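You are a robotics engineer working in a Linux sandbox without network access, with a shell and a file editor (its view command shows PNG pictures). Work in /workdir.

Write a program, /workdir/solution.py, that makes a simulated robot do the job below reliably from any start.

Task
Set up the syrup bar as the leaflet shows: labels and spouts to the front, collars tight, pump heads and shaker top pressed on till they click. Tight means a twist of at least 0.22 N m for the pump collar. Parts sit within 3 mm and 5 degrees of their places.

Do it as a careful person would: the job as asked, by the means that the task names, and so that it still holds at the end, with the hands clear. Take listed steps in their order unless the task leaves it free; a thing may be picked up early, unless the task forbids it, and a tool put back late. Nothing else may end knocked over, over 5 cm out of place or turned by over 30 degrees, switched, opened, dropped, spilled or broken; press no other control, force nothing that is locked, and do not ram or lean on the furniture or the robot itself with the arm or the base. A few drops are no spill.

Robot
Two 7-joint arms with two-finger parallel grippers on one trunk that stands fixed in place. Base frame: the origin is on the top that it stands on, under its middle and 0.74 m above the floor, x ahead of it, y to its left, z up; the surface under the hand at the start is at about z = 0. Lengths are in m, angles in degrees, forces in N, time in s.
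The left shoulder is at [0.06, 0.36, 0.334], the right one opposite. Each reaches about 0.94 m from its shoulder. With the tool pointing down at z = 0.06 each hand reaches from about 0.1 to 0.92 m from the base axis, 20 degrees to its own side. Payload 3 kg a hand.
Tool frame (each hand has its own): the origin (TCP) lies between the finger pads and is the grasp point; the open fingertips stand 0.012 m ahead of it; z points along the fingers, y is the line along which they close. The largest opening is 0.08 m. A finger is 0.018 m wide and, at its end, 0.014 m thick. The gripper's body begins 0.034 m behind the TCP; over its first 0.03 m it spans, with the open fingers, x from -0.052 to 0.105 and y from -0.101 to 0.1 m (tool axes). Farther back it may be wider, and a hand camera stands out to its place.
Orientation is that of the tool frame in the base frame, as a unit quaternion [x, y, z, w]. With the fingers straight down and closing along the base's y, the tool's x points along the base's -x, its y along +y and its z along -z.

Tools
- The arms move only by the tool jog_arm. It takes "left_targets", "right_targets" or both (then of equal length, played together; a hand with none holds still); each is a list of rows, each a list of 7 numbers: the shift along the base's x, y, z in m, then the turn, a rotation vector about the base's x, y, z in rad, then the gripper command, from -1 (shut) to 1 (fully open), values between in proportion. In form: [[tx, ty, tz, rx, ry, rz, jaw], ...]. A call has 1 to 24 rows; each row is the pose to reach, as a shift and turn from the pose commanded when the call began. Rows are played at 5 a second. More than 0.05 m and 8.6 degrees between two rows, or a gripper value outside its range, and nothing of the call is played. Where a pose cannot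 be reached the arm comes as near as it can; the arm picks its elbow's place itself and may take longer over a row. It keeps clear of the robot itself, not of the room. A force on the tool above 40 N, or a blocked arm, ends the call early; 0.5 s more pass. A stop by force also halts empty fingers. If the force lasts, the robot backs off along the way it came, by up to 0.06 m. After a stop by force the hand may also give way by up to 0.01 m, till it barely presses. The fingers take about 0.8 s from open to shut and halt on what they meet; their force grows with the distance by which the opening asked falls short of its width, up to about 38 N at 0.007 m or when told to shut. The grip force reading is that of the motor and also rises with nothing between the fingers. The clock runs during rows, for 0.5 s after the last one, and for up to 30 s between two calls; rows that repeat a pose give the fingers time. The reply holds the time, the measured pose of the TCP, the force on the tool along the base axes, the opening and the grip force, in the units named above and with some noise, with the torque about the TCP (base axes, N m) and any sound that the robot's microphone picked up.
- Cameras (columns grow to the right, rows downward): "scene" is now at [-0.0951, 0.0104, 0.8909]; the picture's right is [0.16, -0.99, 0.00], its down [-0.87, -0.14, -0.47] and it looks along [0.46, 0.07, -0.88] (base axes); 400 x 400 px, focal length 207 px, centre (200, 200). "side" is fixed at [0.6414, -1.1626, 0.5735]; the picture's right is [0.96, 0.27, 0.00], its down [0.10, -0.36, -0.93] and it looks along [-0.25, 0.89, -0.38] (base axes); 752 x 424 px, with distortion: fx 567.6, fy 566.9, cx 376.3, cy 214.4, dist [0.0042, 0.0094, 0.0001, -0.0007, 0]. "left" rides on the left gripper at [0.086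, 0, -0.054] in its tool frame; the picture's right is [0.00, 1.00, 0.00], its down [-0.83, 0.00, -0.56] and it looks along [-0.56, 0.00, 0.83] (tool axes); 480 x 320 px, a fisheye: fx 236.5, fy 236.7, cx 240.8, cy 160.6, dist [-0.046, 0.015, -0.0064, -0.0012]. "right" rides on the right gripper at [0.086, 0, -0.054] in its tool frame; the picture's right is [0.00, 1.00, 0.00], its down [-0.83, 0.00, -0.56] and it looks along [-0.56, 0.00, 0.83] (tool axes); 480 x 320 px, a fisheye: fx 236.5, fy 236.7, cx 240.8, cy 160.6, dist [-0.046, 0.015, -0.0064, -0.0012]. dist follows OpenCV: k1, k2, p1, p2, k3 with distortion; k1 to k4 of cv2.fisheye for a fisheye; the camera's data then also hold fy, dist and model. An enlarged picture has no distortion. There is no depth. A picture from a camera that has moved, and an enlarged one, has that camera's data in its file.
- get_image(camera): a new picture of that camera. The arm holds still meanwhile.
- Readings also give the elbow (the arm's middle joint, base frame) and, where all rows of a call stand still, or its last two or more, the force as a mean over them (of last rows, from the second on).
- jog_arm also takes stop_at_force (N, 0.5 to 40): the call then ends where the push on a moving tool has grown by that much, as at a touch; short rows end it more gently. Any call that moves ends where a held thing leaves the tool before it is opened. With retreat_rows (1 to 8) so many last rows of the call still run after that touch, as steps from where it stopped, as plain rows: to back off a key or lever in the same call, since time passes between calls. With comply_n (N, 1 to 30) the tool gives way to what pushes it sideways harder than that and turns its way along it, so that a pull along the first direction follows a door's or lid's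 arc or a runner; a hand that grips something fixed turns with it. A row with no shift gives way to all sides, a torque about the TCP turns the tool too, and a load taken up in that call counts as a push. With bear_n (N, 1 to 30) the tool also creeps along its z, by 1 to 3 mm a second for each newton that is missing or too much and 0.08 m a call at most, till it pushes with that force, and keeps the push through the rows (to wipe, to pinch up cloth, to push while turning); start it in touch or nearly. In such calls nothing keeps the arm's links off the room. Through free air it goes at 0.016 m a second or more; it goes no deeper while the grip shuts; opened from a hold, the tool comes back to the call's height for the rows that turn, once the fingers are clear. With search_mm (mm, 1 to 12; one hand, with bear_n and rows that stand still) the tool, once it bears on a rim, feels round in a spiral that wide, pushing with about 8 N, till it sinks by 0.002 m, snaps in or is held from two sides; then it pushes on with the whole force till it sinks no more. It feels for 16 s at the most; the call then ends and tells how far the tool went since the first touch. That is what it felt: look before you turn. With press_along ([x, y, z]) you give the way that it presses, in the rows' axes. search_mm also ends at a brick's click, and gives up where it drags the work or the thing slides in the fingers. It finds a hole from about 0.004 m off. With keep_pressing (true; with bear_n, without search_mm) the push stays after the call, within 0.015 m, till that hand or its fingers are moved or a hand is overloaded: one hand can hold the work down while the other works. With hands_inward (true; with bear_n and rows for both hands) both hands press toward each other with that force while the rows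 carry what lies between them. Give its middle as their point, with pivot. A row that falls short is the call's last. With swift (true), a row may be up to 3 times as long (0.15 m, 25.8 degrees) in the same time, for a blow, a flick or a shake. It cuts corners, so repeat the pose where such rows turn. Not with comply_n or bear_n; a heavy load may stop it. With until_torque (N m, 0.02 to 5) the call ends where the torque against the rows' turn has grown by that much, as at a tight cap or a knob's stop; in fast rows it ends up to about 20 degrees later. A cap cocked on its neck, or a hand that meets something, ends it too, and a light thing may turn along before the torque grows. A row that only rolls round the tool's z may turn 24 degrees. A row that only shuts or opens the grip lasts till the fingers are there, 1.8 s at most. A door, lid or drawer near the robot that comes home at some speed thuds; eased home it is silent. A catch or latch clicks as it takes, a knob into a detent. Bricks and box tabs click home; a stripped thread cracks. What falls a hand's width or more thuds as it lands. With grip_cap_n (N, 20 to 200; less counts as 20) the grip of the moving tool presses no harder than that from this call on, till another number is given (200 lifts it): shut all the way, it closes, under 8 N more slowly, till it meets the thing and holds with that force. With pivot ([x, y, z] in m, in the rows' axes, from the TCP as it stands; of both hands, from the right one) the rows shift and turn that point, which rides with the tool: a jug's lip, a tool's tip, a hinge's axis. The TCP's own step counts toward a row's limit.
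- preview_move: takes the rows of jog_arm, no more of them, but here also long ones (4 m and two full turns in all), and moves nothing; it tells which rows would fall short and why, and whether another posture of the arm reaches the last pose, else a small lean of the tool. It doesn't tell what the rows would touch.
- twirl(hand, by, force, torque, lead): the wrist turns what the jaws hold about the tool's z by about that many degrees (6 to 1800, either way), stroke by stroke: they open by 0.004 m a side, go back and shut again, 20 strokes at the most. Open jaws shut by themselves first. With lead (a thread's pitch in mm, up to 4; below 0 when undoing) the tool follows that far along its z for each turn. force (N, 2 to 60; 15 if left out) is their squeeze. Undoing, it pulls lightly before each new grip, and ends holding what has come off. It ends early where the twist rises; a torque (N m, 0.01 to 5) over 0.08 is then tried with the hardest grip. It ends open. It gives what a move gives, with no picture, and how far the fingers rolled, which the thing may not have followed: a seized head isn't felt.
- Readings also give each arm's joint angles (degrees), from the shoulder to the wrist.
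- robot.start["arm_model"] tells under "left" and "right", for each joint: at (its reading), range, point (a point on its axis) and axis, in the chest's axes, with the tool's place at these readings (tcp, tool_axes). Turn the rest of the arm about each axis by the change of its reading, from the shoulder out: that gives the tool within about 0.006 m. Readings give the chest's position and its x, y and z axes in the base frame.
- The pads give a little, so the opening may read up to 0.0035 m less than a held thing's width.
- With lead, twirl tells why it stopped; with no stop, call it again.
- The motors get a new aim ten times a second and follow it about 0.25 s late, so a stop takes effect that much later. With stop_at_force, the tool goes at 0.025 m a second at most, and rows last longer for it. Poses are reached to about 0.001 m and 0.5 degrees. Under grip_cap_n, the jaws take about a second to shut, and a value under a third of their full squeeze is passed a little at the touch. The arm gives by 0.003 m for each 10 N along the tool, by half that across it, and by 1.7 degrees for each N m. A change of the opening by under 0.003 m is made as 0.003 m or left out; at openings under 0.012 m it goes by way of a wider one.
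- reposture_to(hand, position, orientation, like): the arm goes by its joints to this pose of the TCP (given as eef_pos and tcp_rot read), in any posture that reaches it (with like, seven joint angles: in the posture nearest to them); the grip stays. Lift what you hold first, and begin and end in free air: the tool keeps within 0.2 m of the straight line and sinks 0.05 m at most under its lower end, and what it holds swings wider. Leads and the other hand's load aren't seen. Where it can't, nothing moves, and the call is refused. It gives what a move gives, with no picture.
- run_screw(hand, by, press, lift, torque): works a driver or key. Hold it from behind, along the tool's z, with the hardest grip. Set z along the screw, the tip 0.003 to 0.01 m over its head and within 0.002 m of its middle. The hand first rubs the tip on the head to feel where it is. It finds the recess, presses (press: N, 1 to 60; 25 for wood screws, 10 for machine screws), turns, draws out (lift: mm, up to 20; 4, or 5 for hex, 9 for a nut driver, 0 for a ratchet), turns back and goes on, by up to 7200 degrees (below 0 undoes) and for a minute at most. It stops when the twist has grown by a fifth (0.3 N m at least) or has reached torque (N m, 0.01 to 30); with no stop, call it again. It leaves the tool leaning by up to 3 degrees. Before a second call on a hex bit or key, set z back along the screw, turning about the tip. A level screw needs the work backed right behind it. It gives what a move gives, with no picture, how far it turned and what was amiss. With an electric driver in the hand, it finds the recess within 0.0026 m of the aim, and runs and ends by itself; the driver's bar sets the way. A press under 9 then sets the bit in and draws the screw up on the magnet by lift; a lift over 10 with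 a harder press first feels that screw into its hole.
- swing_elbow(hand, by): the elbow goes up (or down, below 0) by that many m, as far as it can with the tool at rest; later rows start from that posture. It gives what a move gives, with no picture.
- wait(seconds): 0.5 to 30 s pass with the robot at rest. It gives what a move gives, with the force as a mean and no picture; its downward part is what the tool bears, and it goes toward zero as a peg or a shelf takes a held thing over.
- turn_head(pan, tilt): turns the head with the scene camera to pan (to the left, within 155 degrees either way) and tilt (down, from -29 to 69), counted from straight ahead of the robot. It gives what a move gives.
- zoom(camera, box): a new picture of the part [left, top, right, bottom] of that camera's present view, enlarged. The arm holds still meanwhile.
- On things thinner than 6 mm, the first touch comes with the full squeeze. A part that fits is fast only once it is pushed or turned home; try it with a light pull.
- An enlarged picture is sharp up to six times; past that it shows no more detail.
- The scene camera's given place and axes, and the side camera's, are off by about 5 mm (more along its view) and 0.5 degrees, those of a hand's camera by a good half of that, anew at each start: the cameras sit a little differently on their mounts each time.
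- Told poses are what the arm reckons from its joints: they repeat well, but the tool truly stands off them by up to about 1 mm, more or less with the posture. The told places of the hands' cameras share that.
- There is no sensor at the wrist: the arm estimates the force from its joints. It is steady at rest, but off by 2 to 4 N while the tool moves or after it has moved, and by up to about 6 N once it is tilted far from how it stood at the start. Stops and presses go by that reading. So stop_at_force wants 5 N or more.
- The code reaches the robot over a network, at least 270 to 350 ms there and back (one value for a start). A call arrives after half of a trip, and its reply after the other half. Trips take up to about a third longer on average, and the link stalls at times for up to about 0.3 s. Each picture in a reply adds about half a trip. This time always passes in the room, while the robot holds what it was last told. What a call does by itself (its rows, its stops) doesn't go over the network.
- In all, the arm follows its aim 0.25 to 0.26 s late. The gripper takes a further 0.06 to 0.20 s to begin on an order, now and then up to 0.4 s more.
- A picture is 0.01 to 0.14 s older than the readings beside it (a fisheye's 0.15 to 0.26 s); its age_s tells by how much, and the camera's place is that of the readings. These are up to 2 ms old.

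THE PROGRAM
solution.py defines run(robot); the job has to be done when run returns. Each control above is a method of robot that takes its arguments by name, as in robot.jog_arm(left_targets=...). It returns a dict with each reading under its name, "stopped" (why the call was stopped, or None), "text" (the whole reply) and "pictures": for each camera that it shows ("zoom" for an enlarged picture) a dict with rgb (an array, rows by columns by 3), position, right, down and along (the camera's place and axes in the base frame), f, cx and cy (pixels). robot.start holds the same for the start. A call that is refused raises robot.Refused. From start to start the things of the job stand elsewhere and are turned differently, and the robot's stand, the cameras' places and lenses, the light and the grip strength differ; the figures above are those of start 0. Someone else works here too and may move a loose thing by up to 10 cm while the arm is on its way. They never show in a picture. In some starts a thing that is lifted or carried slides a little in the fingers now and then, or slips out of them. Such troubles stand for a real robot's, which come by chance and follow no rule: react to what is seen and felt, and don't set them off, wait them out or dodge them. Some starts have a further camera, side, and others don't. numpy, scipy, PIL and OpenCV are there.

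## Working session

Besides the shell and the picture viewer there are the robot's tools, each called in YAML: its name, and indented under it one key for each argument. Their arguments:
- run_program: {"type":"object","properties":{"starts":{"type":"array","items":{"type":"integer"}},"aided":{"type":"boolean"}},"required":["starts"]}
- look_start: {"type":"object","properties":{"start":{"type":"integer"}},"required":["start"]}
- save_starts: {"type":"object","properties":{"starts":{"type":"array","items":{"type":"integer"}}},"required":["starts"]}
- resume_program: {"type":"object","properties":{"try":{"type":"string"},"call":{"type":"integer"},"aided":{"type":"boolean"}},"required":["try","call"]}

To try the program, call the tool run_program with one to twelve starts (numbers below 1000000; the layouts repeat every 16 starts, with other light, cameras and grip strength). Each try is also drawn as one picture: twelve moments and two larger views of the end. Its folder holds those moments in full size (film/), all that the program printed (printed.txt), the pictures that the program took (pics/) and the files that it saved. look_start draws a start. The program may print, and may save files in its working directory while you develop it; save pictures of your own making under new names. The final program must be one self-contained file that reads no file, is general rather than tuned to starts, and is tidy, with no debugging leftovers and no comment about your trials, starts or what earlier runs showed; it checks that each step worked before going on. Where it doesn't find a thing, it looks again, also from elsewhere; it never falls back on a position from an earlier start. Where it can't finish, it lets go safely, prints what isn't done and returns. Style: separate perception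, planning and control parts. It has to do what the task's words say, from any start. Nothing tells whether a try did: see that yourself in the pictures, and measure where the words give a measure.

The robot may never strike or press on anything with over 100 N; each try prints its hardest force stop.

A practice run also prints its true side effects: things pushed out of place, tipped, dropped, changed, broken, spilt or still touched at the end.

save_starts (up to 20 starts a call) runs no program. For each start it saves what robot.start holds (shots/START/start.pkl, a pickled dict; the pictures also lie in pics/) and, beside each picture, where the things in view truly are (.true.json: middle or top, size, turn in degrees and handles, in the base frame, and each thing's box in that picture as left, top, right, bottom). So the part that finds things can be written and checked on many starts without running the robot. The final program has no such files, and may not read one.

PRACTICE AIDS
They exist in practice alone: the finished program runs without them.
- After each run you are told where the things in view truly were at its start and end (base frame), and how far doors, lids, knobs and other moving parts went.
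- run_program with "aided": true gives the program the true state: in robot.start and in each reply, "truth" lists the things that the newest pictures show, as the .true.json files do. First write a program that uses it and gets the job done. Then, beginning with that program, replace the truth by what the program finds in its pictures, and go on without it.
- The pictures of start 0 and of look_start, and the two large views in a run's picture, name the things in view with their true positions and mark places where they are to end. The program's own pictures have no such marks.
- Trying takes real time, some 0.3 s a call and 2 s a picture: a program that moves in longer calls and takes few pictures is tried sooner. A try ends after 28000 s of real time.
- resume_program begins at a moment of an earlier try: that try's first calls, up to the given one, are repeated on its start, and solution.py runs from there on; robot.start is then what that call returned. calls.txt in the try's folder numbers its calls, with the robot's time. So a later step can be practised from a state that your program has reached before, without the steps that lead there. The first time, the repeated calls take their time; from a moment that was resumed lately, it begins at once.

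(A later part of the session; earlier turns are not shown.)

```bash
cd /workdir; cat dev/p5_scout.py
```

```text
# ======================================================================================================
# Control, part 2: getting about, and looking for things
# ======================================================================================================

INVENTORY = {STAND: 1, RACK: 1, **{flask: 1 for flask in FLASKS}, SHAKER: 1, TROUGH: 1, COLLAR: 4, HEAD: 4, TOP: 1, PUMP: 4}
SURE, LIKELY, DOUBTFUL, PRINTED = 0.75, 0.55, 0.42, 0.17
LEAST_SUPPORT = {SHAKER: 0.28, FALLEN[SHAKER][0]: 0.3, LYING_PUMP: 0.55}


class NoWay(Trouble):
    """The arm can't be brought to where it is wanted."""


class Missing(Trouble):
    def __init__(self, thing):
        super().__init__(f"the {thing.shape.name} is not where it was")
        self.thing = thing


class Mover:
    """Takes the hands about the room, with what they carry."""

    def __init__(self, body, planner):
        self.body, self.planner = body, planner
        self.loads = {hand: None for hand in HANDS}

    def space(self, hand):
        other = self.body.posture(OTHER[hand])
        if self.loads[hand]:
            return self.planner.carrying(hand, other, self.loads[hand])
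        return self.planner.space(hand, other, opening=self.body.width(hand))

    def steer(self, hand, goal):
        """Takes the tool by rows along the line that a move of the joints to the goal would give it."""
        start = self.body.posture(hand)
        steps = np.linspace(0, 1, int(np.abs(goal - start).max() / (20 * DEG)) + 2)[:, None]
        poses = self.body.arms[hand].tool(start + steps * (goal - start))
        return self.space(hand).allows(start, poses) and all(self.body.move(hand, T) for T in poses[1:])

    def travel(self, hand, goal):
        """Returns whether the tool got to where the posture has it."""
        for _ in range(4):
            way = [] if self.body.is_at(hand, goal) else self.space(hand).way(self.body.posture(hand), goal)
            if way is None:
                return False
            refused = next((q for q in way if not self.body.reposture(hand, q)), None)
            if refused is None:
                return True
            if self.steer(hand, refused):
                if refused is way[-1]:
                    return True
            elif not self.body.reposture(hand, (self.body.posture(hand) + refused) / 2):
                return False
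        return False

    def park(self, hand):
        if not any(self.travel(hand, posture) for posture in self.planner.parks(hand)):
            raise Trouble(f"there is no way to park the {hand} arm")

    def park_both(self):
        for hand in sorted(HANDS, key=lambda hand: self.body.tool(hand)[2, 3]):
            self.park(hand)

    def go(self, reaches):
        """Goes to the start of the first of these reaches that there is a way to, and returns it."""
        for reach in reaches[:8]:
            hand = reach.hand
            self.planner.failed.append(reach)
            if self.travel(OTHER[hand], reach.park) and self.travel(hand, reach.posture):
                if self.body.is_at(hand, reach.posture) or reach.space.allows(self.body.posture(hand), reach.path):
                    return self.planner.failed.pop()
        raise NoWay("there is no way to get there")


class Scout:
    """Finds the things, and keeps their poses in the room up to date."""

    def __init__(self, body, room, planner, mover):
        self.body, self.room, self.planner, self.mover = body, room, planner, mover
        self.cameras = Cameras(body, room)
        self.doubts, self.vacant = [], []
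        self.ground = lattice(np.arange(0.04, 0.72, 0.03), np.arange(-0.8, 0.82, 0.03), [0.01])
        self.unseen = np.ones(len(self.ground), bool)
        extent = body.arms["left"].balls(np.array([body.posture("left"), PARKS["left"][0]]), ARM_BALLS)[..., 1] + ARM_BALLS[:, 4]
        room.area[1, 1] = extent.max() + 0.03

    def explore(self):
        """Learns the room and the cameras' mounts, and finds all parts. Returns the stand."""
        body, room = self.body, self.room
        room.unknown_height = 0.27
        self.mover.park_both()
        stand = self.find_stand()
        room.unknown_height = 0.17
        for hand in HANDS:
            self.calibrate_hand(hand, stand)
        self.mover.park_both()
        picture = self.cameras.overview()
        picture.blockers = body.shadow("scene")
        seen = locate(STAND, stand.pose, picture, 0.025, 1 * DEG, UNCALIBRATED)
        self.cameras.mounts["scene"] = calibrate(STAND, [picture], [seen.pose], known=stand.pose)[1]
        room.things = [stand]
        self.find_furniture(picture)
        picture.blockers += room.blockers()
        self.take_stock(picture, room.area)
        self.search(INVENTORY)
        room.unknown_height = 0.0
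        return stand

    def find_furniture(self, picture):
        self.room.area = table_edges(picture, table_colour(picture, np.array([[0.1, 0.5], [-0.45, 0.4]])))
        self.room.things.append(Thing(LEAFLET, spot_leaflet(picture, self.room.area).pose))

    def find_stand(self):
        for pan, tilt in ((0, 62), (15, 56), (-15, 56)):
            self.body.call("turn_head", pan=pan, tilt=tilt)
            picture, self.room.things = self.cameras.overview(), []
            self.find_furniture(picture)
            for score, T in spot(STAND, picture, self.room.area, 1, self.room.bulk(), UNCALIBRATED):
                if score > DOUBTFUL:
                    return self.room.add(STAND, upright(*T[:2, 3], 0, yaw_of(T)))
        raise Trouble("the stand is not to be seen")

    def calibrate_hand(self, hand, stand):
        """Learns a hand camera's mount from two opposite views of the stand, between which only the wrist turns."""
        above, axis = stand.pose[:3, 3] + 0.2 * UP, yaw_of(stand.pose)
        paths = [[tool_pose(above, first + way * angle) for angle in (0, np.pi / 2, np.pi)]
                 for first in axis + np.radians([0, 180, 20, 160, 200, 340]) for way in (1, -1)]
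        path = self.mover.go(self.planner.reaches(hand, paths)).path
        pictures, fits = [], []
        for turns in ([], path[1:]):
            for T in turns:
                self.body.glide(hand, T)
            pictures.append(self.cameras.closeup(hand, apply(self.body.tool(hand), [[-0.06, 0, 0.18]]), 0.125, [stand]))
            guesses = [stand.pose] if fits or hand != HANDS[0] else [stand.pose, stand.pose @ upright(0, 0, 0, np.pi)]
            fits.append(max((locate(STAND, T, pictures[-1], 0.024, 1.5 * DEG, UNCALIBRATED) for T in guesses), key=lambda fit: fit.support))
            stand.pose = upright(*fits[-1].pose[:2, 3], 0, yaw_of(fits[-1].pose))
        stand.pose, self.cameras.mounts[hand] = calibrate(STAND, pictures, [fit.pose for fit in fits])

    def lacking(self, shape):
        return INVENTORY[shape.kind] - len(self.room.all(shape.kind))

    def misses(self, shape, T):
        """How often a close look has failed to show such a thing at this place."""
        return sum(shape.kind is other.kind and apart(T, place) < 0.01 for other, place in self.vacant)

    def missing(self, thing):
        self.vacant.append((thing.shape, thing.pose))
        return Missing(thing)

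    def is_ruled_out(self, shape, T, picture):
        """A sighting from afar, or of a fallen part, does not count where a close look has shown that no such thing is there."""
        return self.misses(shape, T) > (0 if picture.camera == "scene" else 1 if isinstance(shape, Fallen) else np.inf)

    def sightings(self, kind, picture, area):
        """The best (score, shape, pose) for the lacking things of a kind, which may lie any way up if one of them fell."""
        fell, count = any(thing.fell and thing.shape.kind is kind for thing in self.room.lost), self.lacking(kind)
        shapes = [shape for shape in [kind] + FALLEN.get(kind, []) * fell if shape in PAINTS]
        found = [(score, shape, T) for shape in shapes for score, T in spot(shape, picture, area, count, self.room.bulk())[:count + 1]]
        return sorted(found, key=lambda sighting: -sighting[0])

    def take_stock(self, picture, area):
        """Adds the things that are still lacking and that the picture shows in and about the area."""
        around = np.clip(area + [-0.06, 0.06], *self.room.area.T[..., None])
        for kind in filter(self.lacking, INVENTORY):
            for score, shape, T in self.sightings(kind, picture, around):
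                if not self.room.has_room_for(shape, T) or self.is_ruled_out(shape, T, picture):
                    continue
                if score > (SURE if shape is kind or picture.camera == "scene" else LIKELY) and self.lacking(kind):
                    self.room.add(shape, upright(*T[:2, 3], 0, yaw_of(T))).signs = label_signs(T, picture) if shape in FLASKS else {}
                    picture.blockers += moved(shape.opaque, T)
                elif score > DOUBTFUL and (picture.camera == "scene" or apart(T, upright(*area.mean(1))) > 0.07):
                    self.doubts.append((score, shape, T))
        inside = ((self.ground[:, :2] > area[:, 0]) & (self.ground[:, :2] < area[:, 1])).all(1)
        self.unseen &= ~(inside & picture.shows(picture.project(self.ground), 20) & ~hidden(self.ground, picture.eye, picture.blockers, -0.012))

    def lookout(self):
        """The next point worth a close look: a doubtful sighting, else the middle of the largest patch not yet seen."""
        self.doubts = sorted((doubt for doubt in self.doubts if self.lacking(doubt[1])), key=lambda doubt: doubt[0])
        if self.doubts:
            return self.doubts.pop()[2][:3, 3] + 0.02 * UP
        left = self.room.area[1, 1]
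        bases = [cylinder(0.085, (0, 0.3), *arm.base[:2, 3]) for arm in self.body.arms.values()] + HEAD_POST[:1]
        points = self.ground[self.unseen & (np.abs(self.ground[:, 1] - left + 0.65) < 0.6) & (distances(self.room.bulk() + bases, self.ground).min(1) > 0.015)]
        if not len(points):
            return None
        worth = np.exp(-(np.linalg.norm(points[:, :2] - (0.25, left - 0.65), axis=1) / 0.45) ** 2)
        return points[((np.linalg.norm(points[:, None] - points, axis=-1) < 0.09) @ worth).argmax()]

    def search(self, shapes, looks=18):
        """Looks about with the hand cameras till none of these shapes is lacking, or nothing is left to look at."""
        for _ in range(looks):
            point = self.lookout() if any(map(self.lacking, shapes)) else None
            if point is None:
                return
            self.unseen &= np.linalg.norm(self.ground - point, axis=1) > 0.035
            with suppress(NoWay):
                self.look_round(self.mover.go(self.planner.views(point, SPINS, 0.3)).hand, point)

    def find(self, shape):
        """Looks for a lacking thing: first round the place where it was lost, then all over the table."""
        room = self.room
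        solids = shape.bulk + [solid for thing in room.lost for solid in moved(thing.shape.bulk, thing.pose)]
        room.unknown_height = max(solid.frame[2, 3] + solid.half[2] for solid in solids) + 0.01
        for thing in room.lost:
            self.doubts.append((1.0, thing.shape, thing.pose))
            self.unseen |= np.linalg.norm(self.ground[:, :2] - thing.pose[:2, 3], axis=1) < 0.13
        try:
            self.search([shape], 2)
            for _ in range(2):
                if self.lacking(shape):
                    self.mover.park_both()
                    self.take_stock(self.cameras.overview(), room.area)
                    self.search([shape], 10)
                    self.unseen |= bool(self.lacking(shape))
        finally:
            room.unknown_height = 0.0
        if self.lacking(shape):
            for thing in room.lost:
                thing.fell = len(room.pile(thing.bottom)) == 1
            raise Trouble(f"a {shape.name} is not to be found")

    def look_round(self, hand, point, reach=0.12):
        area = np.column_stack([point[:2] - reach, np.minimum(point[:2] + reach, self.room.area[:, 1])])
        self.take_stock(self.cameras.closeup(hand, point[None], reach + 0.02), area)

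    def looks_of(self, thing):
        """The shape that a thing shows: a pump's collar counts as a part of it."""
        return COLLARED_PUMP if thing.shape is PUMP and len(self.room.pile(thing)) > 1 else thing.shape

    def measure(self, thing, picture, radius, swing):
        """Updates the thing's pose from the picture. One that was found again where it seemed missing may show less clearly."""
        shape = self.looks_of(thing)
        fit = relocate(shape, thing.pose, picture, radius, swing)
        least = LEAST_SUPPORT.get(shape, 0.4) * (1 if thing.fell else max(0.6, 0.8 ** self.misses(shape, thing.pose)))
        if fit.support < least or len(fit.sure) < 40:
            raise self.missing(thing)
        measured = upright(*fit.pose[:2, 3], thing.pose[2, 3], yaw_of(fit.pose))
        self.room.move(thing, measured)
        if thing.shape in FLASKS:
            for quarter, sign in label_signs(measured, picture).items():
                thing.signs[quarter] = max(sign, thing.signs.get(quarter, 0))

    def inspect(self, hand, thing, radius=0.012, swing=6 * DEG):
        """Measures a thing in a close-up of its own."""
        poses = turned_poses([thing.pose]) if thing.shape is HEAD else [thing.pose]
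        points = np.vstack([apply(T, thing.shape.points) for T in poses])
        self.measure(thing, self.cameras.closeup(hand, points, radius + 0.004, [thing]), radius, swing)

    def inspect_load(self, hand, site=None):
        """Measures how the hand holds its part, and in the same picture where the base of its site stands."""
        tool, load = self.body.tool(hand), self.mover.loads[hand]
        thing = load.thing
        points, shown = apply(tool @ load.held, thing.shape.points), [thing]
        if site:
            base = site.base.thing
            there = apply(base.pose, base.shape.points)
            points = np.vstack([points, there[np.linalg.norm(there - site.pose[:3, 3], axis=1) < (0.06 if base.shape is PUMP else 0.16)]])
            shown += self.room.pile(base) if base.shape is PUMP else [base]
        picture = self.cameras.closeup(hand, points, 0.008, shown)
        fit = locate_in_hand(thing.shape, tool @ load.held, tool, picture, load.jolted)
        if fit.support < 0.25:
            raise Trouble(f"the {thing.shape.name} is not seen in the hand")
        thing.pose, load.held = fit.pose, inverse(tool) @ fit.pose
        if site:
            picture.blockers += moved(thing.shape.bulk + thing.shape.opaque, thing.pose)
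            self.measure(base, picture, 0.005, 1 * DEG if base.shape is STAND else 4 * DEG)

    def look_past_load(self, hand, base):
        """Shifts the hand, where that is needed for its camera to see the base past the part that it holds."""
        tool, load = self.body.aims[hand], self.mover.loads[hand]
        side, space, lens = tool[:3, 1], self.mover.space(hand), self.cameras.lenses[hand]
        riding = self.body.hand_shadow(hand) + moved(load.thing.shape.opaque, tool @ load.held)
        shifts = [0 * side, 0.018 * side, -0.018 * side] + [distance * np.cross(side, UP) for distance in (0.02, 0.04, 0.06)]
        counts = np.zeros(len(shifts))
        for k, shift in enumerate(shifts):
            if k == 0 or space.allows(self.body.posture(hand), [shifted(tool, shift / 2), shifted(tool, shift)]):
                lens.pose = shifted(tool, shift) @ CAMERA_ON_TOOL
                lens.blockers = moved(riding, pose(shift)) + self.room.blockers([load.thing] + self.room.pile(base))
                counts[k] = len(Outline(self.looks_of(base), base.pose, lens).points)
        choice = np.argmax(counts >= 0.75 * counts.max())
        if choice:
            self.body.glide(hand, shifted(tool, shifts[choice]))

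    def look_at(self, thing, hands=HANDS):
        """Measures a thing from a view of its own: the trough from its side, where both its ends show."""
        headings = yaw_of(thing.pose) + np.radians([90, -90, 70, 110, -70, -110]) if thing.shape is TROUGH else SPINS
        point = apply(thing.pose, thing.shape.lid * UP)
        self.inspect(self.mover.go(self.planner.views(point, headings, 0.24, hands, [thing])).hand, thing, 0.022)

    def identify(self, thing):
        """Finds out how a part lies that fell. A view along it tells its ends apart."""
        kind = thing.shape.kind
        for _ in range(2):
            axis, point = yaw_of(thing.pose), apply(thing.pose, thing.shape.lid * UP)
            views = partial(self.planner.views, point, distance=0.22, without=[thing])
            hand = self.mover.go(views(axis + np.radians([0, 180, 25, 205, -25, 155])) or views(SPINS)).hand
            picture = self.cameras.closeup(hand, apply(thing.pose, thing.shape.points), 0.03, [thing])
            fits = [(0.03 * (shape is thing.shape and not yaw), shape, locate(shape, thing.pose @ upright(0, 0, 0, yaw), picture, 0.025, np.pi / 2))
                    for shape in [kind] + FALLEN[kind] for yaw in (0, np.pi) if yaw < shape.symmetry or not yaw]
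            _, thing.shape, fit = max(fits, key=lambda guess: guess[0] + guess[2].support)
            thing.pose = upright(*fit.pose[:2, 3], 0, yaw_of(fit.pose))
            self.measure(thing, picture, 0.002, 2 * DEG)
            thing.fell = thing.shape is not kind
            if not thing.fell or abs(wrap(yaw_of(thing.pose) - axis, np.pi)) < 30 * DEG:
                return

    def read_label(self, flask, by_sight=False):
        """Looks at a flask till the face with its label is known, and makes that face its front. Unless the label has to
        be known `by_sight`, three blank faces tell where it is."""
        for _ in range(4):
            unseen = [quarter for quarter in range(4) if quarter not in flask.signs]
            printed = [quarter for quarter, sign in flask.signs.items() if sign > PRINTED]
            if printed or len(unseen) == 1 and not by_sight:
                front = max(printed, key=flask.signs.get) if printed else unseen[0]
                flask.pose = flask.pose @ upright(0, 0, 0, front * np.pi / 2)
                flask.signs = {(quarter - front) % 4: sign for quarter, sign in flask.signs.items()}
                return
            if not unseen:
                flask.signs = {}
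                continue
            toward = [yaw_of(flask.pose) + (quarter + 1) * np.pi / 2 for quarter in unseen]
            point, views = flask.pose[:3, 3] + 0.06 * UP, []
            for wanted in (2, 1):
                headings = [h for h in yaw_of(flask.pose) + np.arange(8) * np.pi / 4 if (np.cos(h - np.array(toward)) > 0.5).sum() >= wanted]
                views += [replace(view, cost=view.cost - 2 * wanted) for view in self.planner.views(point, headings, 0.25, HANDS, [flask], (10 * DEG, 0.0, 25 * DEG))]
            self.inspect(self.mover.go(cheapest_first(views)).hand, flask)
        raise Trouble(f"the label of the {flask.shape.name} is not to be seen")
```

```bash
cd /workdir; cat dev/p3b_grasp.py
```

```text
# ======================================================================================================
# Planning, part 2: the room, the places of the parts, and which hand takes what and how
# ======================================================================================================

STANDOFF, MOST_TILT, ELBOW_ROOM = 0.07, 67 * DEG, 0.16
SPINS = np.arange(0, 360, 30) * DEG
TILTS = tuple(np.radians([0, -15, 15, -30, 27, -45]))
PARKS = {hand: [np.array([swing, -10, 0, -50, 0, 60, 0]) * DEG for swing in swings]
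         for hand, swings in (("left", (-25, -30, 15, 0)), ("right", (0, 35, -15)))}


@dataclass(eq=False)
class Thing:
    """`signs` tells for the faces of a flask seen so far how much each looks like its label; `carrier` is the thing
    that this one sits in or on. One that `fell` may lie any way up."""
    shape: Shape
    pose: np.ndarray
    signs: dict = field(default_factory=dict)
    carrier: "Thing" = None
    put_by: bool = False
    placed: bool = False
    fell: bool = False

    @property
    def bottom(self):
        """The lowest thing of the pile that this one is in."""
        return self.carrier.bottom if self.carrier else self


class Room:
    """The table's area between the walls, the things on it, those that are not where they were, and the height up
    to which unknown things may stand."""

    def __init__(self):
        self.area, self.things, self.lost, self.unknown_height = WHOLE_AREA.copy(), [], [], 0.0

    def bulk(self, without=()):
        return [solid for thing in self.things if thing not in without for solid in moved(thing.shape.bulk, thing.pose)]

    def blockers(self, without=()):
        return [solid for thing in self.things if thing not in without for solid in moved(thing.shape.opaque, thing.pose)]

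    def solids(self, without=()):
        far, left = self.area[:, 1]
        return [box((-1, 2), (-2, 2), (-1, self.unknown_height)), box((far, 2), (-2, 2), (-1, 3)),
                box((-1, 2), (left, 2), (-1, 3))] + self.bulk(without)

    def all(self, shape):
        return [thing for thing in self.things if thing.shape.kind is shape]

    def has_room_for(self, shape, T):
        return ((apply(T, shape.points)[:, :2] < self.area[:, 1] - 0.005).all()
                and distances(self.bulk(), T[:3, 3] + 0.01 * UP).min() > min(shape.radius, 0.014))

    def pile(self, thing):
        """The thing with all that it carries."""
        return [thing] + [part for rider in self.things + self.lost if rider.carrier is thing for part in self.pile(rider)]

    def move(self, thing, T):
        change = T @ inverse(thing.pose)
        for part in self.pile(thing):
            part.pose = change @ part.pose

    def lose(self, thing):
        pile = self.pile(thing)
        self.lost += [part for part in pile if part in self.things]
        self.things = [part for part in self.things if part not in pile]

    def add(self, shape, T):
        """Enters a thing that has been found; a lost one comes back with what it carried."""
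        thing = next((thing for thing in self.lost if thing.shape.kind is shape.kind), None)
        if thing is None:
            thing = Thing(shape, T)
            self.things += [thing] + [Thing(PUMP, T @ upright(x, 0, RACKED_Z), carrier=thing) for x in RACK_HOLES if shape is RACK]
            return thing
        if shape is RACK and T[:3, 0] @ thing.pose[:3, 0] < 0:
            T = T @ upright(0, 0, 0, np.pi)
        self.move(thing, T)
        thing.shape = shape
        self.things += self.pile(thing)
        self.lost = [part for part in self.lost if part not in self.things]
        return thing


@dataclass(eq=False)
class Site:
    """The place of a part: `seat` in the frame of the part at the site `base`. It meets that part `entry` above its
    seat, a light push brings it down to `rest`, and both are measured with it held at each of the heights `looks`.
    A part is `fast` once it has clicked or is tight."""
    name: str
    shape: Shape
    base: "Site" = None
    seat: tuple = (0, 0, 0)
    entry: float = 0.0
    looks: tuple = ()
    rest: float = 0.0
    thing: Thing = None
    fast: bool = False
    done: bool = False

    @property
    def stand(self):
        return self.base.stand if self.base else self.thing

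    @property
    def pose(self):
        return upright(*apply(self.base.thing.pose, self.seat), yaw_of(self.stand.pose))

    def take(self, thing):
        self.thing, thing.carrier, thing.placed = thing, self.base.thing, True

    def vacate(self):
        self.thing.carrier, self.thing.placed, self.thing.fell = None, False, True
        self.thing, self.fast, self.done = None, False, False

    def twist(self, thing):
        """By how much the part has to be turned to face the front."""
        return wrap(yaw_of(self.pose) - yaw_of(thing.pose))

    @property
    def caught(self):
        """The height below which the part can't be standing on the rim, even if it has slid in the fingers."""
        return max(self.rest + 0.002, self.entry - 0.008)

    @property
    def targets(self):
        """The poses that are right for the part."""
        return turned_poses([self.pose]) if HOLDS[self.shape].round else [self.pose]


def leaflet_steps(stand):
    """The sites in the order of the leaflet."""
    base = Site("stand", STAND, thing=stand)
    trough = Site("drip trough", TROUGH, base, (TROUGH_X, TROUGH_Y, FLOOR_Z), 0.006, (0.035, 0.01))
    flasks = [Site(shape.name, shape, base, (x, POCKET_Y, FLOOR_Z), 0.028, (0.058, 0.033)) for shape, x in zip(FLASKS, POCKET_X)]
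    pumps = [Site(f"pump of the {flask.name}", PUMP, flask, (0, 0, 0.019), 0.028, (0.145, 0.048)) for flask in flasks]
    collars = [Site(f"collar of the {pump.base.name}", COLLAR, pump, (0, 0, COLLAR_Z), 0.028, (0.088,), 0.0145) for pump in pumps]
    heads = [Site(f"head of the {pump.base.name}", HEAD, pump, (0, 0, 0.145), 0.011, (0.045,), 0.0075) for pump in pumps]
    shaker = Site("sprinkle shaker", SHAKER, base, (RING_X, POCKET_Y, FLOOR_Z), 0.02, (0.05,))
    return [trough, *flasks, *pumps, *collars, *heads, shaker, Site("shaker top", TOP, shaker, (0, 0, 0.0575), 0.01, (0.05,), 0.004)]


@dataclass(eq=False)
class Hold:
    """How a shape is gripped. The fingertips reach down to `floor` in its frame, at the place `at`, where it is `width`
    wide; leaning fingers may stay `short` of that place. The hand may have any of the `headings` and `tilts` on it, and
    it is the same after any of the turns `spins`. Jaws that come turned by one of the `skews` turn the thing into line
    as they close. It is clear of its old place after rising by `lift`, and may lean by `max_lean` on its way."""
    floor: float
    width: float
    opening: float
    headings: tuple = (0.0,)
    spins: tuple = tuple(SPINS)
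    tilts: tuple = TILTS
    skews: tuple = (0.0,)
    at: tuple = (0.0, 0.0)
    short: float = 0.0
    lift: float = 0.04
    max_lean: float = 50 * DEG

    @property
    def round(self):
        return len(self.spins) > 2

    def fits(self, width):
        """Whether jaws that are shut down to this width hold the thing."""
        return max(self.width / 2, self.width - 0.005) < width < self.width + 0.004

    def grips(self, tilt):
        """Poses of the tool in the thing's frame."""
        height = self.floor + 0.012 * np.cos(tilt) + 0.009 * abs(np.sin(tilt))
        return [upright(*self.at, height, heading) @ tool_pose((-self.short * np.sign(tilt), 0, 0), 0, tilt) for heading in self.headings]


HOLDS = {
    TROUGH: Hold(0.008, 0.0015, 0.018, (0.0, np.pi), (0.0, np.pi), at=(0.0, -0.0192), lift=0.06),
    PUMP: Hold(0.1195, 0.012, 0.03, lift=0.14),
    COLLAR: Hold(0.003, 0.0368, 0.054, tilts=(0.0,)),
    HEAD: Hold(0.002, 0.028, 0.046, tuple(np.radians([90, -90, 70, 110, -70, -110, 55, 125, -55, -125])), (0.0,)),
    SHAKER: Hold(0.032, 0.044, 0.062, max_lean=12 * DEG),
    TOP: Hold(0.002, 0.0464, 0.064),
    **{flask: Hold(0.116, 0.028, 0.05, tuple(SPINS), (0.0,), lift=0.06, max_lean=10 * DEG) for flask in FLASKS}}

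# Holds for things that stand close to the robot's body or to other things. All but the trough's serve only to put them by.
MAKESHIFTS = {
    TROUGH: [replace(HOLDS[TROUGH], at=(x, -0.0192)) for x in (-0.05, 0.05)],
    COLLAR: [replace(HOLDS[COLLAR], tilts=TILTS[1:]), replace(HOLDS[COLLAR], floor=0.0015, tilts=TILTS[4:], short=0.01)],
    HEAD: [Hold(0.004, 0.069, 0.08, (0.0, np.pi), (0.0,), at=(0.0, -0.0205)),
           Hold(0.006, 0.008, 0.03, HOLDS[HEAD].headings[:2], (0.0,), TILTS + (-50 * DEG,), (0.0, 15 * DEG, -15 * DEG), (0.0, -0.049))],
    TOP: [replace(HOLDS[TOP], tilts=TILTS[4:], short=0.008)]}


def lying_hold(shape, x, floor, width=None, lift=0.04):
    """A hold across a fallen part, with the hand leaning so far that it can turn the part up close to the table."""
    low, high = shape.points[:, 1].min(), shape.points[:, 1].max()
    width = width or high - low
    return Hold(floor, width, min(width + 0.018, 0.08), (0.0, np.pi), (0.0,) if shape.symmetry else tuple(SPINS),
                tuple(np.radians([0, 15, 25, 30, -15, -30, -45, -60])), at=(x, (low + high) / 2), lift=lift, max_lean=np.pi)


LYING_HOLDS = {PUMP: (-0.039, 0.002, 0.012, 0.14), SHAKER: (-0.012, 0.008), COLLAR: (-0.004, 0.004), TOP: (-0.003, 0.004),
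               HEAD: (-0.0035, 0.0015), **{flask: (-0.03, 0.018) for flask in FLASKS}}
HOLDS.update({shape: lying_hold(shape, *LYING_HOLDS[kind]) for kind, shapes in FALLEN.items() for shape in shapes})
MAKESHIFTS.update({shape: [Hold(0.003, np.ptp(shape.points[:, 0]), 0.046, HOLDS[HEAD].headings[:2], (0.0,))]
                   for shape in FALLEN[HEAD] + FALLEN[COLLAR][:1] + FALLEN[TOP][:1]})
MAKESHIFTS[LYING_PUMP] = [replace(HOLDS[LYING_PUMP], at=(x, 0.0), width=width, opening=0.036 + 1.5 * width,
                                  skews=tuple(np.radians([0, 25, -25, 50, -50]))) for x, width in ((0.0, 0.018), (0.055, 0.006))]
MAKESHIFTS[LYING_PUMP].append(Hold(0.0228, 0.0015, 0.016, HOLDS[HEAD].headings[:2], (0.0,), at=(-0.0157, 0.0), lift=0.14, max_lean=np.pi))


@dataclass
class Load:
    """A thing in a hand, with its pose `held` in the tool's frame and the pose `source` that it was taken from. After
    so many `tries` at a site it is put by. Once `jolted`, it may have swung between the pads."""
    thing: Thing
    hold: Hold
    held: np.ndarray
    source: np.ndarray = None
    tries: int = 2
    jolted: bool = False

    @property
    def grip(self):
        return inverse(self.held)

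    def balls(self):
        """Balls on the tool that cover the thing."""
        rows = []
        for solid in moved(self.thing.shape.bulk, self.held):
            half = np.add(solid.half, (solid.radius, solid.radius, 0))
            axis = half.argmax()
            radius = max(0.008, solid.radius if solid.radius and axis == 2 else np.linalg.norm(np.delete(half, axis)))
            end = max(0.0, half[axis] - 0.6 * radius)
            rows += [(8, *apply(solid.frame, along * np.eye(3)[axis]), radius) for along in np.linspace(-end, end, int(1.5 * end / radius) + 2)]
        return np.array(rows)


def turned_poses(poses):
    return [T @ upright(0, 0, 0, spin) for T in poses for spin in SPINS]


def view_pose(point, heading, tilt, distance):
    """The tool pose from which the hand camera looks straight at the point."""
    tool = tool_pose((0, 0, 0), heading, tilt)
    return shifted(tool, point - apply(tool @ CAMERA_ON_TOOL, distance * UP))


@dataclass
class Reach:
    """A hand goes along `path` from `posture`, while the other arm rests at `park`, within `space`."""
    cost: float
    hand: str
    path: list
    posture: np.ndarray
    park: np.ndarray
    space: Space


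def cheapest_first(reaches):
    return sorted(reaches, key=lambda reach: reach.cost)


class Planner:
    """Chooses hands, grips and postures. `body` tells how the arms stand now; reaches like the `failed` ones are shunned."""

    def __init__(self, body, room):
        self.body, self.room, self.failed = body, room, []

    def space(self, hand, other_posture, without=(), **load):
        arms = self.body.arms
        return Space(arms[hand], self.room.solids(without), arms[OTHER[hand]], other_posture, **load)

    def parks(self, hand):
        """The postures high above the table in which an arm can rest clear of the walls."""
        space = self.space(hand, PARKS[OTHER[hand]][0])
        return [q for q in PARKS[hand] if min(space.clearances(q)) > 0.005] or PARKS[hand][:1]

    def reaches(self, hand, paths, opening=0.08, without=(), near=None):
        """The ways of going along any of the paths, the best first."""
        near = self.body.posture(hand) if near is None else near
        crowded = any(apart(path[0], self.body.arms[OTHER[hand]].base) < 0.35 for path in paths[:1])
        found = []
        for rank, park in enumerate(self.parks(OTHER[hand])[:3] if crowded else PARKS[OTHER[hand]][:1]):
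            space = self.space(hand, park, without, opening=opening)
            for path in paths:
                handicap = 0.5 * (rank > 0) + 3 * sum(old.hand == hand and np.abs(old.path[0] - path[0]).max() < 0.1 for old in self.failed)
                found += [Reach(cost + handicap, hand, path, q, park, space) for cost, q in space.best_postures(path, near)[:2]]
            if any(reach.cost < 2.2 for reach in found):
                break
        return cheapest_first(found)

    def change_cost(self, hand):
        """What it costs to use this hand if the other one has to be parked first."""
        return 0.8 * (not any(self.body.is_at(OTHER[hand], park) for park in PARKS[OTHER[hand]]))

    def views(self, point, headings, distance, hands=HANDS, without=(), tilts=TILTS[:5]):
        """Reaches from which a hand camera has a free view of the point, the best first."""
        found, blockers = [], self.room.blockers(without)
        for tilt in tilts:
            if any(reach.cost < 1.5 + 3 * abs(tilt) for reach in found):
                continue
            tools = [view_pose(point, heading, tilt, distance) for heading in headings]
            paths = [[T] for T in tools if not hidden(point[None], (T @ CAMERA_ON_TOOL)[:3, 3], blockers)[0]]
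            for hand in hands if paths else ():
                for reach in self.reaches(hand, paths):
                    shadow = arm_shadow(self.body.arms[hand], reach.posture, 5) + arm_shadow(self.body.arms[OTHER[hand]], reach.park)
                    if not hidden(point[None], (reach.path[0] @ CAMERA_ON_TOOL)[:3, 3], shadow)[0]:
                        found.append(replace(reach, cost=reach.cost + 3 * abs(tilt) + self.change_cost(hand)))
        return cheapest_first(found)

    def pickings(self, hand, load):
        grasps = [load.thing.pose @ upright(0, 0, 0, spin) @ load.grip for spin in load.hold.spins]
        grasps = [pose(T[:3, 3], turn("z", skew) @ T[:3, :3]) for T in grasps for skew in load.hold.skews]
        return self.reaches(hand, [[backed(T, STANDOFF), T, raised(T, load.hold.lift)] for T in grasps], load.hold.opening)

    def placings(self, hand, load, targets, height, near=None):
        grasps = [T for T in (target @ load.grip for target in targets) if T[2, 2] < -np.cos(MOST_TILT)]
        without = [load.thing] + (self.room.all(PUMP) if load.thing.shape is COLLAR else [])
        return self.reaches(hand, [[raised(T, height), T, backed(T, STANDOFF)] for T in grasps], load.hold.opening, without, near)

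    def carrying(self, hand, other_posture, load):
        return self.space(hand, other_posture, [load.thing], opening=load.hold.width, load=load.balls(), max_lean=load.hold.max_lean)

    def connects(self, load, picking, placing):
        lifted = self.body.arms[picking.hand].follow(picking.posture[None], picking.path)[0][-1, 0]
        return self.carrying(picking.hand, placing.park, load).way(lifted, placing.posture) is not None

    def choices(self, thing, holds):
        """(handicap, hand, load) for each way of holding the thing, the most natural first."""
        found = []
        for hold in holds:
            for tilt in hold.tilts:
                for rank, grip in enumerate(hold.grips(tilt)):
                    awkwardness = (4 * (abs(tilt) + max(hold.skews)) + 0.2 * (rank // 2) * (thing.shape is HEAD)
                                   + 1.5 * (hold.at != holds[0].at or hold.short > 0))
                    found += [(awkwardness + self.change_cost(hand), hand, Load(thing, hold, inverse(grip))) for hand in HANDS]
        return sorted(found, key=lambda choice: choice[0])

    def transfer(self, thing, holds, targets, height, limit=np.inf):
        """The best (load, pickings) that cost less than `limit` for taking the thing to one of the target poses, or None."""
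        best = None
        for handicap, hand, load in self.choices(thing, holds):
            picks = self.pickings(hand, load) if handicap + 1 < limit else []
            if picks and handicap + picks[0].cost < limit:
                for place in self.placings(hand, load, targets, height, picks[0].posture)[:3]:
                    cost = handicap + picks[0].cost + place.cost
                    if cost < limit and self.connects(load, picks[0], place):
                        best, limit = (load, picks), cost
        return best

    def within_reach(self, thing, holds):
        return any(self.pickings(hand, load) for _, hand, load in self.choices(thing, holds))

    def free_spots(self, thing, shape, shunned):
        """Upright poses where the thing can stand in this shape, the roomiest first: for a pump in its rack, else on the
        bare table between the arms and well away from the solids `shunned`."""
        if shape is PUMP:
            holes = [rack.pose @ upright(x, 0, RACKED_Z) for rack in self.room.all(RACK) for x in RACK_HOLES]
            return [T for T in holes if all(apart(T, pump.pose) > 0.02 for pump in self.room.all(PUMP) if pump is not thing)]
        points = lattice(np.arange(0.18, 0.56, 0.02), self.room.area[1, 1] - np.arange(0.16, 1.15, 0.02), [0.01])
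        bases = [cylinder(0.2, (0, 0.3), *arm.base[:2, 3]) for arm in self.body.arms.values()]
        room = distances(self.room.bulk([thing]) + bases, points).min(1) - shape.radius
        merit = np.minimum(room, 0.07) - 0.06 * np.linalg.norm(points[:, :2] - (0.3, 0), axis=1)
        spots = []
        for k in np.argsort(-merit):
            if room[k] > 0.02 and all(np.linalg.norm(points[k, :2] - spot[:2, 3]) > 0.07 for spot in spots):
                spots.append(upright(*points[k, :2]))
        return [spot for spot in spots if not shunned or distances(shunned, spot[:3, 3]).min() > ELBOW_ROOM]

    def rests(self, thing, shunned=()):
        """For each of the best free spots, the poses in which the thing can be put by there. A fallen part is turned up
        for choice, or else laid elsewhere with its foot away from the robot."""
        fallen = isinstance(thing.shape, Fallen)
        for spot in self.free_spots(thing, thing.shape.righted, shunned)[:5] if fallen else ():
            yield [T @ thing.shape.risen for T in turned_poses([spot])]
        for spot in [spot for spot in self.free_spots(thing, thing.shape, shunned) if not fallen or apart(spot, thing.pose) > 0.04][:3]:
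            yield [T for T in turned_poses([spot]) if not fallen or T[:3, 0] @ unit(spot[:3, 3]) > 0.6]
```

```bash
cd /workdir; cat dev/p4_move.py; grep -n "TROUGH" dev/p1_shapes.py dev/p2b_find.py dev/p3_plan.py
```

```text
# ======================================================================================================
# Control, part 1: moves and pictures
# ======================================================================================================

GIVE = 0.0006


class Refusal(Trouble):
    """The robot would not make a move, and stands as it stood."""


class Body:
    """The arms and grippers, with their latest readings, the poses and openings last asked of them, and what was heard."""

    def __init__(self, robot):
        self.robot, self.readings = robot, robot.start
        self.arms = {hand: Arm(hand, robot.start["arm_model"][hand]) for hand in HANDS}
        self.jaws = {hand: 0.08 for hand in HANDS}
        self.aims = {hand: self.tool(hand) for hand in HANDS}
        self.sounds = []

    def call(self, name, **arguments):
        try:
            reply = getattr(self.robot, name)(**arguments)
        except self.robot.Refused as refusal:
            raise Refusal(f"{name} was refused: {refusal}") from None
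        if "left_eef_pos" in reply:
            self.readings = reply
        self.sounds += [line for line in reply["text"].splitlines() if line.startswith("heard")]
        return reply

    def tool(self, hand):
        return pose(self.readings[hand + "_eef_pos"], Rotation.from_quat(self.readings[hand + "_tcp_rot"]).as_matrix())

    def posture(self, hand):
        return self.arms[hand].from_readings(self.readings[hand + "_joint angles"])

    def is_at(self, hand, posture):
        return (np.abs(self.posture(hand) - posture).max() < 15 * DEG
                and np.abs(self.tool(hand) - self.arms[hand].tool(posture)).max() < 0.02)

    def width(self, hand):
        return self.readings[hand + "_width"]

    def jog(self, hand, steps, **options):
        """Plays rows of shifts and turns, with the jaws as they were last told."""
        rows = [[*map(float, step), self.jaws[hand] / 0.04 - 1] for step in steps]
        reply = self.call("jog_arm", **{hand + "_targets": rows}, **options)
        aim, last = self.aims[hand], np.array(rows[-1])
        aim = pose(aim[:3, 3] + last[:3], Rotation.from_rotvec(last[3:6]).as_matrix() @ aim[:3, :3])
        strayed = reply["stopped"] or "bear_n" in options or np.linalg.norm(aim[:3, 3] - self.tool(hand)[:3, 3]) > 0.003
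        self.aims[hand] = self.tool(hand) if strayed else aim
        return reply

    def move(self, hand, T, stride=0.02, **options):
        """Goes straight to T in rows no longer than `stride`. Returns whether it got there unhindered."""
        aim = self.aims[hand]
        change = np.r_[T[:3, 3] - aim[:3, 3], rotation_between(aim, T)]
        count = min(24, int(max(np.linalg.norm(change[:3]) / stride, np.linalg.norm(change[3:]) / (7.7 * DEG))) + 1)
        reply = self.jog(hand, np.arange(1, count + 1)[:, None] / count * change, **options)
        return not reply["stopped"] and np.linalg.norm(T[:3, 3] - self.tool(hand)[:3, 3]) < 0.008

    def glide(self, hand, T, stride=0.02, **options):
        """Goes straight to T through what ought to be free air."""
        if not self.move(hand, T, stride, **options):
            raise Trouble("the hand did not get through")

    def settle(self, hand, T, tolerance=0.0004, angle=0.5 * DEG):
        """Corrects what is left between the tool and T. The joints stick a little, so it goes by halves."""
        for _ in range(5):
            here = self.tool(hand)
            error = np.r_[T[:3, 3] - here[:3, 3], rotation_between(here, T)]
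            if np.linalg.norm(error[:3] * [1, 1, 0.4]) < tolerance and np.linalg.norm(error[3:]) < angle:
                return
            self.jog(hand, [0.6 * error])

    def push_down(self, hand, travel, force):
        """Goes down slowly by `travel` and by what the arm then gives, or till it presses with the force."""
        self.move(hand, raised(self.aims[hand], -travel - 0.003 - GIVE * force), 0.002, stop_at_force=force)

    def feel_for_hole(self, hand, force=12):
        self.jog(hand, np.zeros((3, 6)), bear_n=force, search_mm=4, press_along=[0, 0, -1])

    def twirl(self, hand, **arguments):
        reply = self.call("twirl", hand=hand, **arguments)
        self.aims[hand], self.jaws[hand] = self.tool(hand), self.width(hand)
        return reply

    def heard(self, *sounds):
        return any(sound in line for line in self.sounds for sound in sounds)

    def grip(self, hand, opening):
        self.jaws[hand] = opening
        self.jog(hand, np.zeros((1, 6)))

    def reposture(self, hand, q):
        """Moves the joints straight to the posture. Returns whether the robot made that move."""
        arm, T = self.arms[hand], self.arms[hand].tool(q)
        for _ in range(3):
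            with suppress(Refusal):
                reply = self.call("reposture_to", hand=hand, position=T[:3, 3].tolist(), like=arm.to_readings(q).tolist(),
                                  orientation=Rotation.from_matrix(T[:3, :3]).as_quat().tolist())
                self.aims[hand] = self.tool(hand) if reply["stopped"] else T
                if reply["stopped"]:
                    raise Trouble(f"the arm stopped on its way: {reply['stopped']}")
                return True
        return False

    def hand_shadow(self, hand):
        """Solids that stand for a hand's palm and fingers in the view of its own camera."""
        solids, inner = [box(span(0, 0.02), span(0, 0.1), (-0.1, -0.034))], self.width(hand) / 2
        for side in (-1, 1):
            solids += [box(span(0, 0.0095), sorted((side * inner, side * (inner + 0.016))), (-0.009, 0.012)),
                       box(span(0, 0.0115), sorted((side * (inner + 0.002), side * (inner + 0.027))), (-0.04, -0.009))]
        return moved(solids, self.tool(hand))

    def shadow(self, camera):
        """Solids that stand for the parts of the robot that may be in a camera's view."""
        arms = [solid for hand in HANDS for solid in arm_shadow(self.arms[hand], self.posture(hand), 5 if hand == camera else 8)]
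        return HEAD_POST[:2] + arms + (self.hand_shadow(camera) if camera in HANDS else [])


class Cameras:
    """Takes pictures, with what is known of the cameras' mounts and of what stands in their view."""

    def __init__(self, body, room):
        self.body, self.room = body, room
        self.mounts = {camera: np.eye(4) for camera in (*HANDS, "scene")}
        self.lenses = {camera: Picture(body.readings["pictures"][camera], camera) for camera in self.mounts}

    def picture(self, data, camera, without=()):
        return Picture(data, camera, self.mounts[camera], self.body.shadow(camera) + self.room.blockers(without))

    def zoom(self, camera, low, high):
        return self.body.call("zoom", camera=camera, box=[int(v) for v in (*low, *high)])["pictures"]["zoom"]

    def overview(self):
        """The whole table in one picture, put together from enlarged tiles of the scene camera's view."""
        lens = self.lenses["scene"]
        side, middle = int(min(0.47 * lens.focal[0], lens.size[0] / 4)), lens.size // 2
        tiles = [[self.zoom("scene", middle + side * np.array([i, j]), middle + side * np.array([i + 1, j + 1]))
                  for i in range(-2, 2)] for j in (-1, 0)]
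        rgb = np.vstack([np.hstack([tile["rgb"] for tile in row]) for row in tiles])
        return self.picture({**tiles[0][0], "rgb": rgb}, "scene")

    def closeup(self, hand, points, margin, without=()):
        """An enlarged picture from a hand's camera that shows the points and a margin round them."""
        lens = self.lenses[hand]
        lens.pose = self.body.tool(hand) @ CAMERA_ON_TOOL @ self.mounts[hand]
        uv = lens.project(points)
        pixels = margin * lens.focal[0] / np.linalg.norm(points - lens.eye, axis=1, keepdims=True)
        low, high = (np.clip(corner, (70, 5), lens.size - (70, 5)) for corner in ((uv - pixels).min(0), (uv + pixels).max(0)))
        spare = np.maximum(60 - (high - low), 0) / 2
        return self.picture(self.zoom(hand, np.maximum(low - spare, 0), np.minimum(high + spare, lens.size)), hand, without)
dev/p1_shapes.py:117:RING_X, TROUGH_X, TROUGH_Y = 0.152, -0.038, -0.0335
dev/p1_shapes.py:122:    rim, bed = (span(TROUGH_X, 0.15), span(TROUGH_Y, 0.025)), (span(TROUGH_X, 0.146), span(TROUGH_Y, 0.021))
dev/p1_shapes.py:207:STAND, TROUGH, HEAD, TOP = stand_shape(), trough_shape(), head_shape(), top_shape()
dev/p2b_find.py:36:    TROUGH: Paint(lattice(np.linspace(-0.13, 0.13, 9), (-0.01, 0, 0.01), [0.02]), (0.1, -0.07, 0.13), (0.45, 0.12, 0.09), 0.56),
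```

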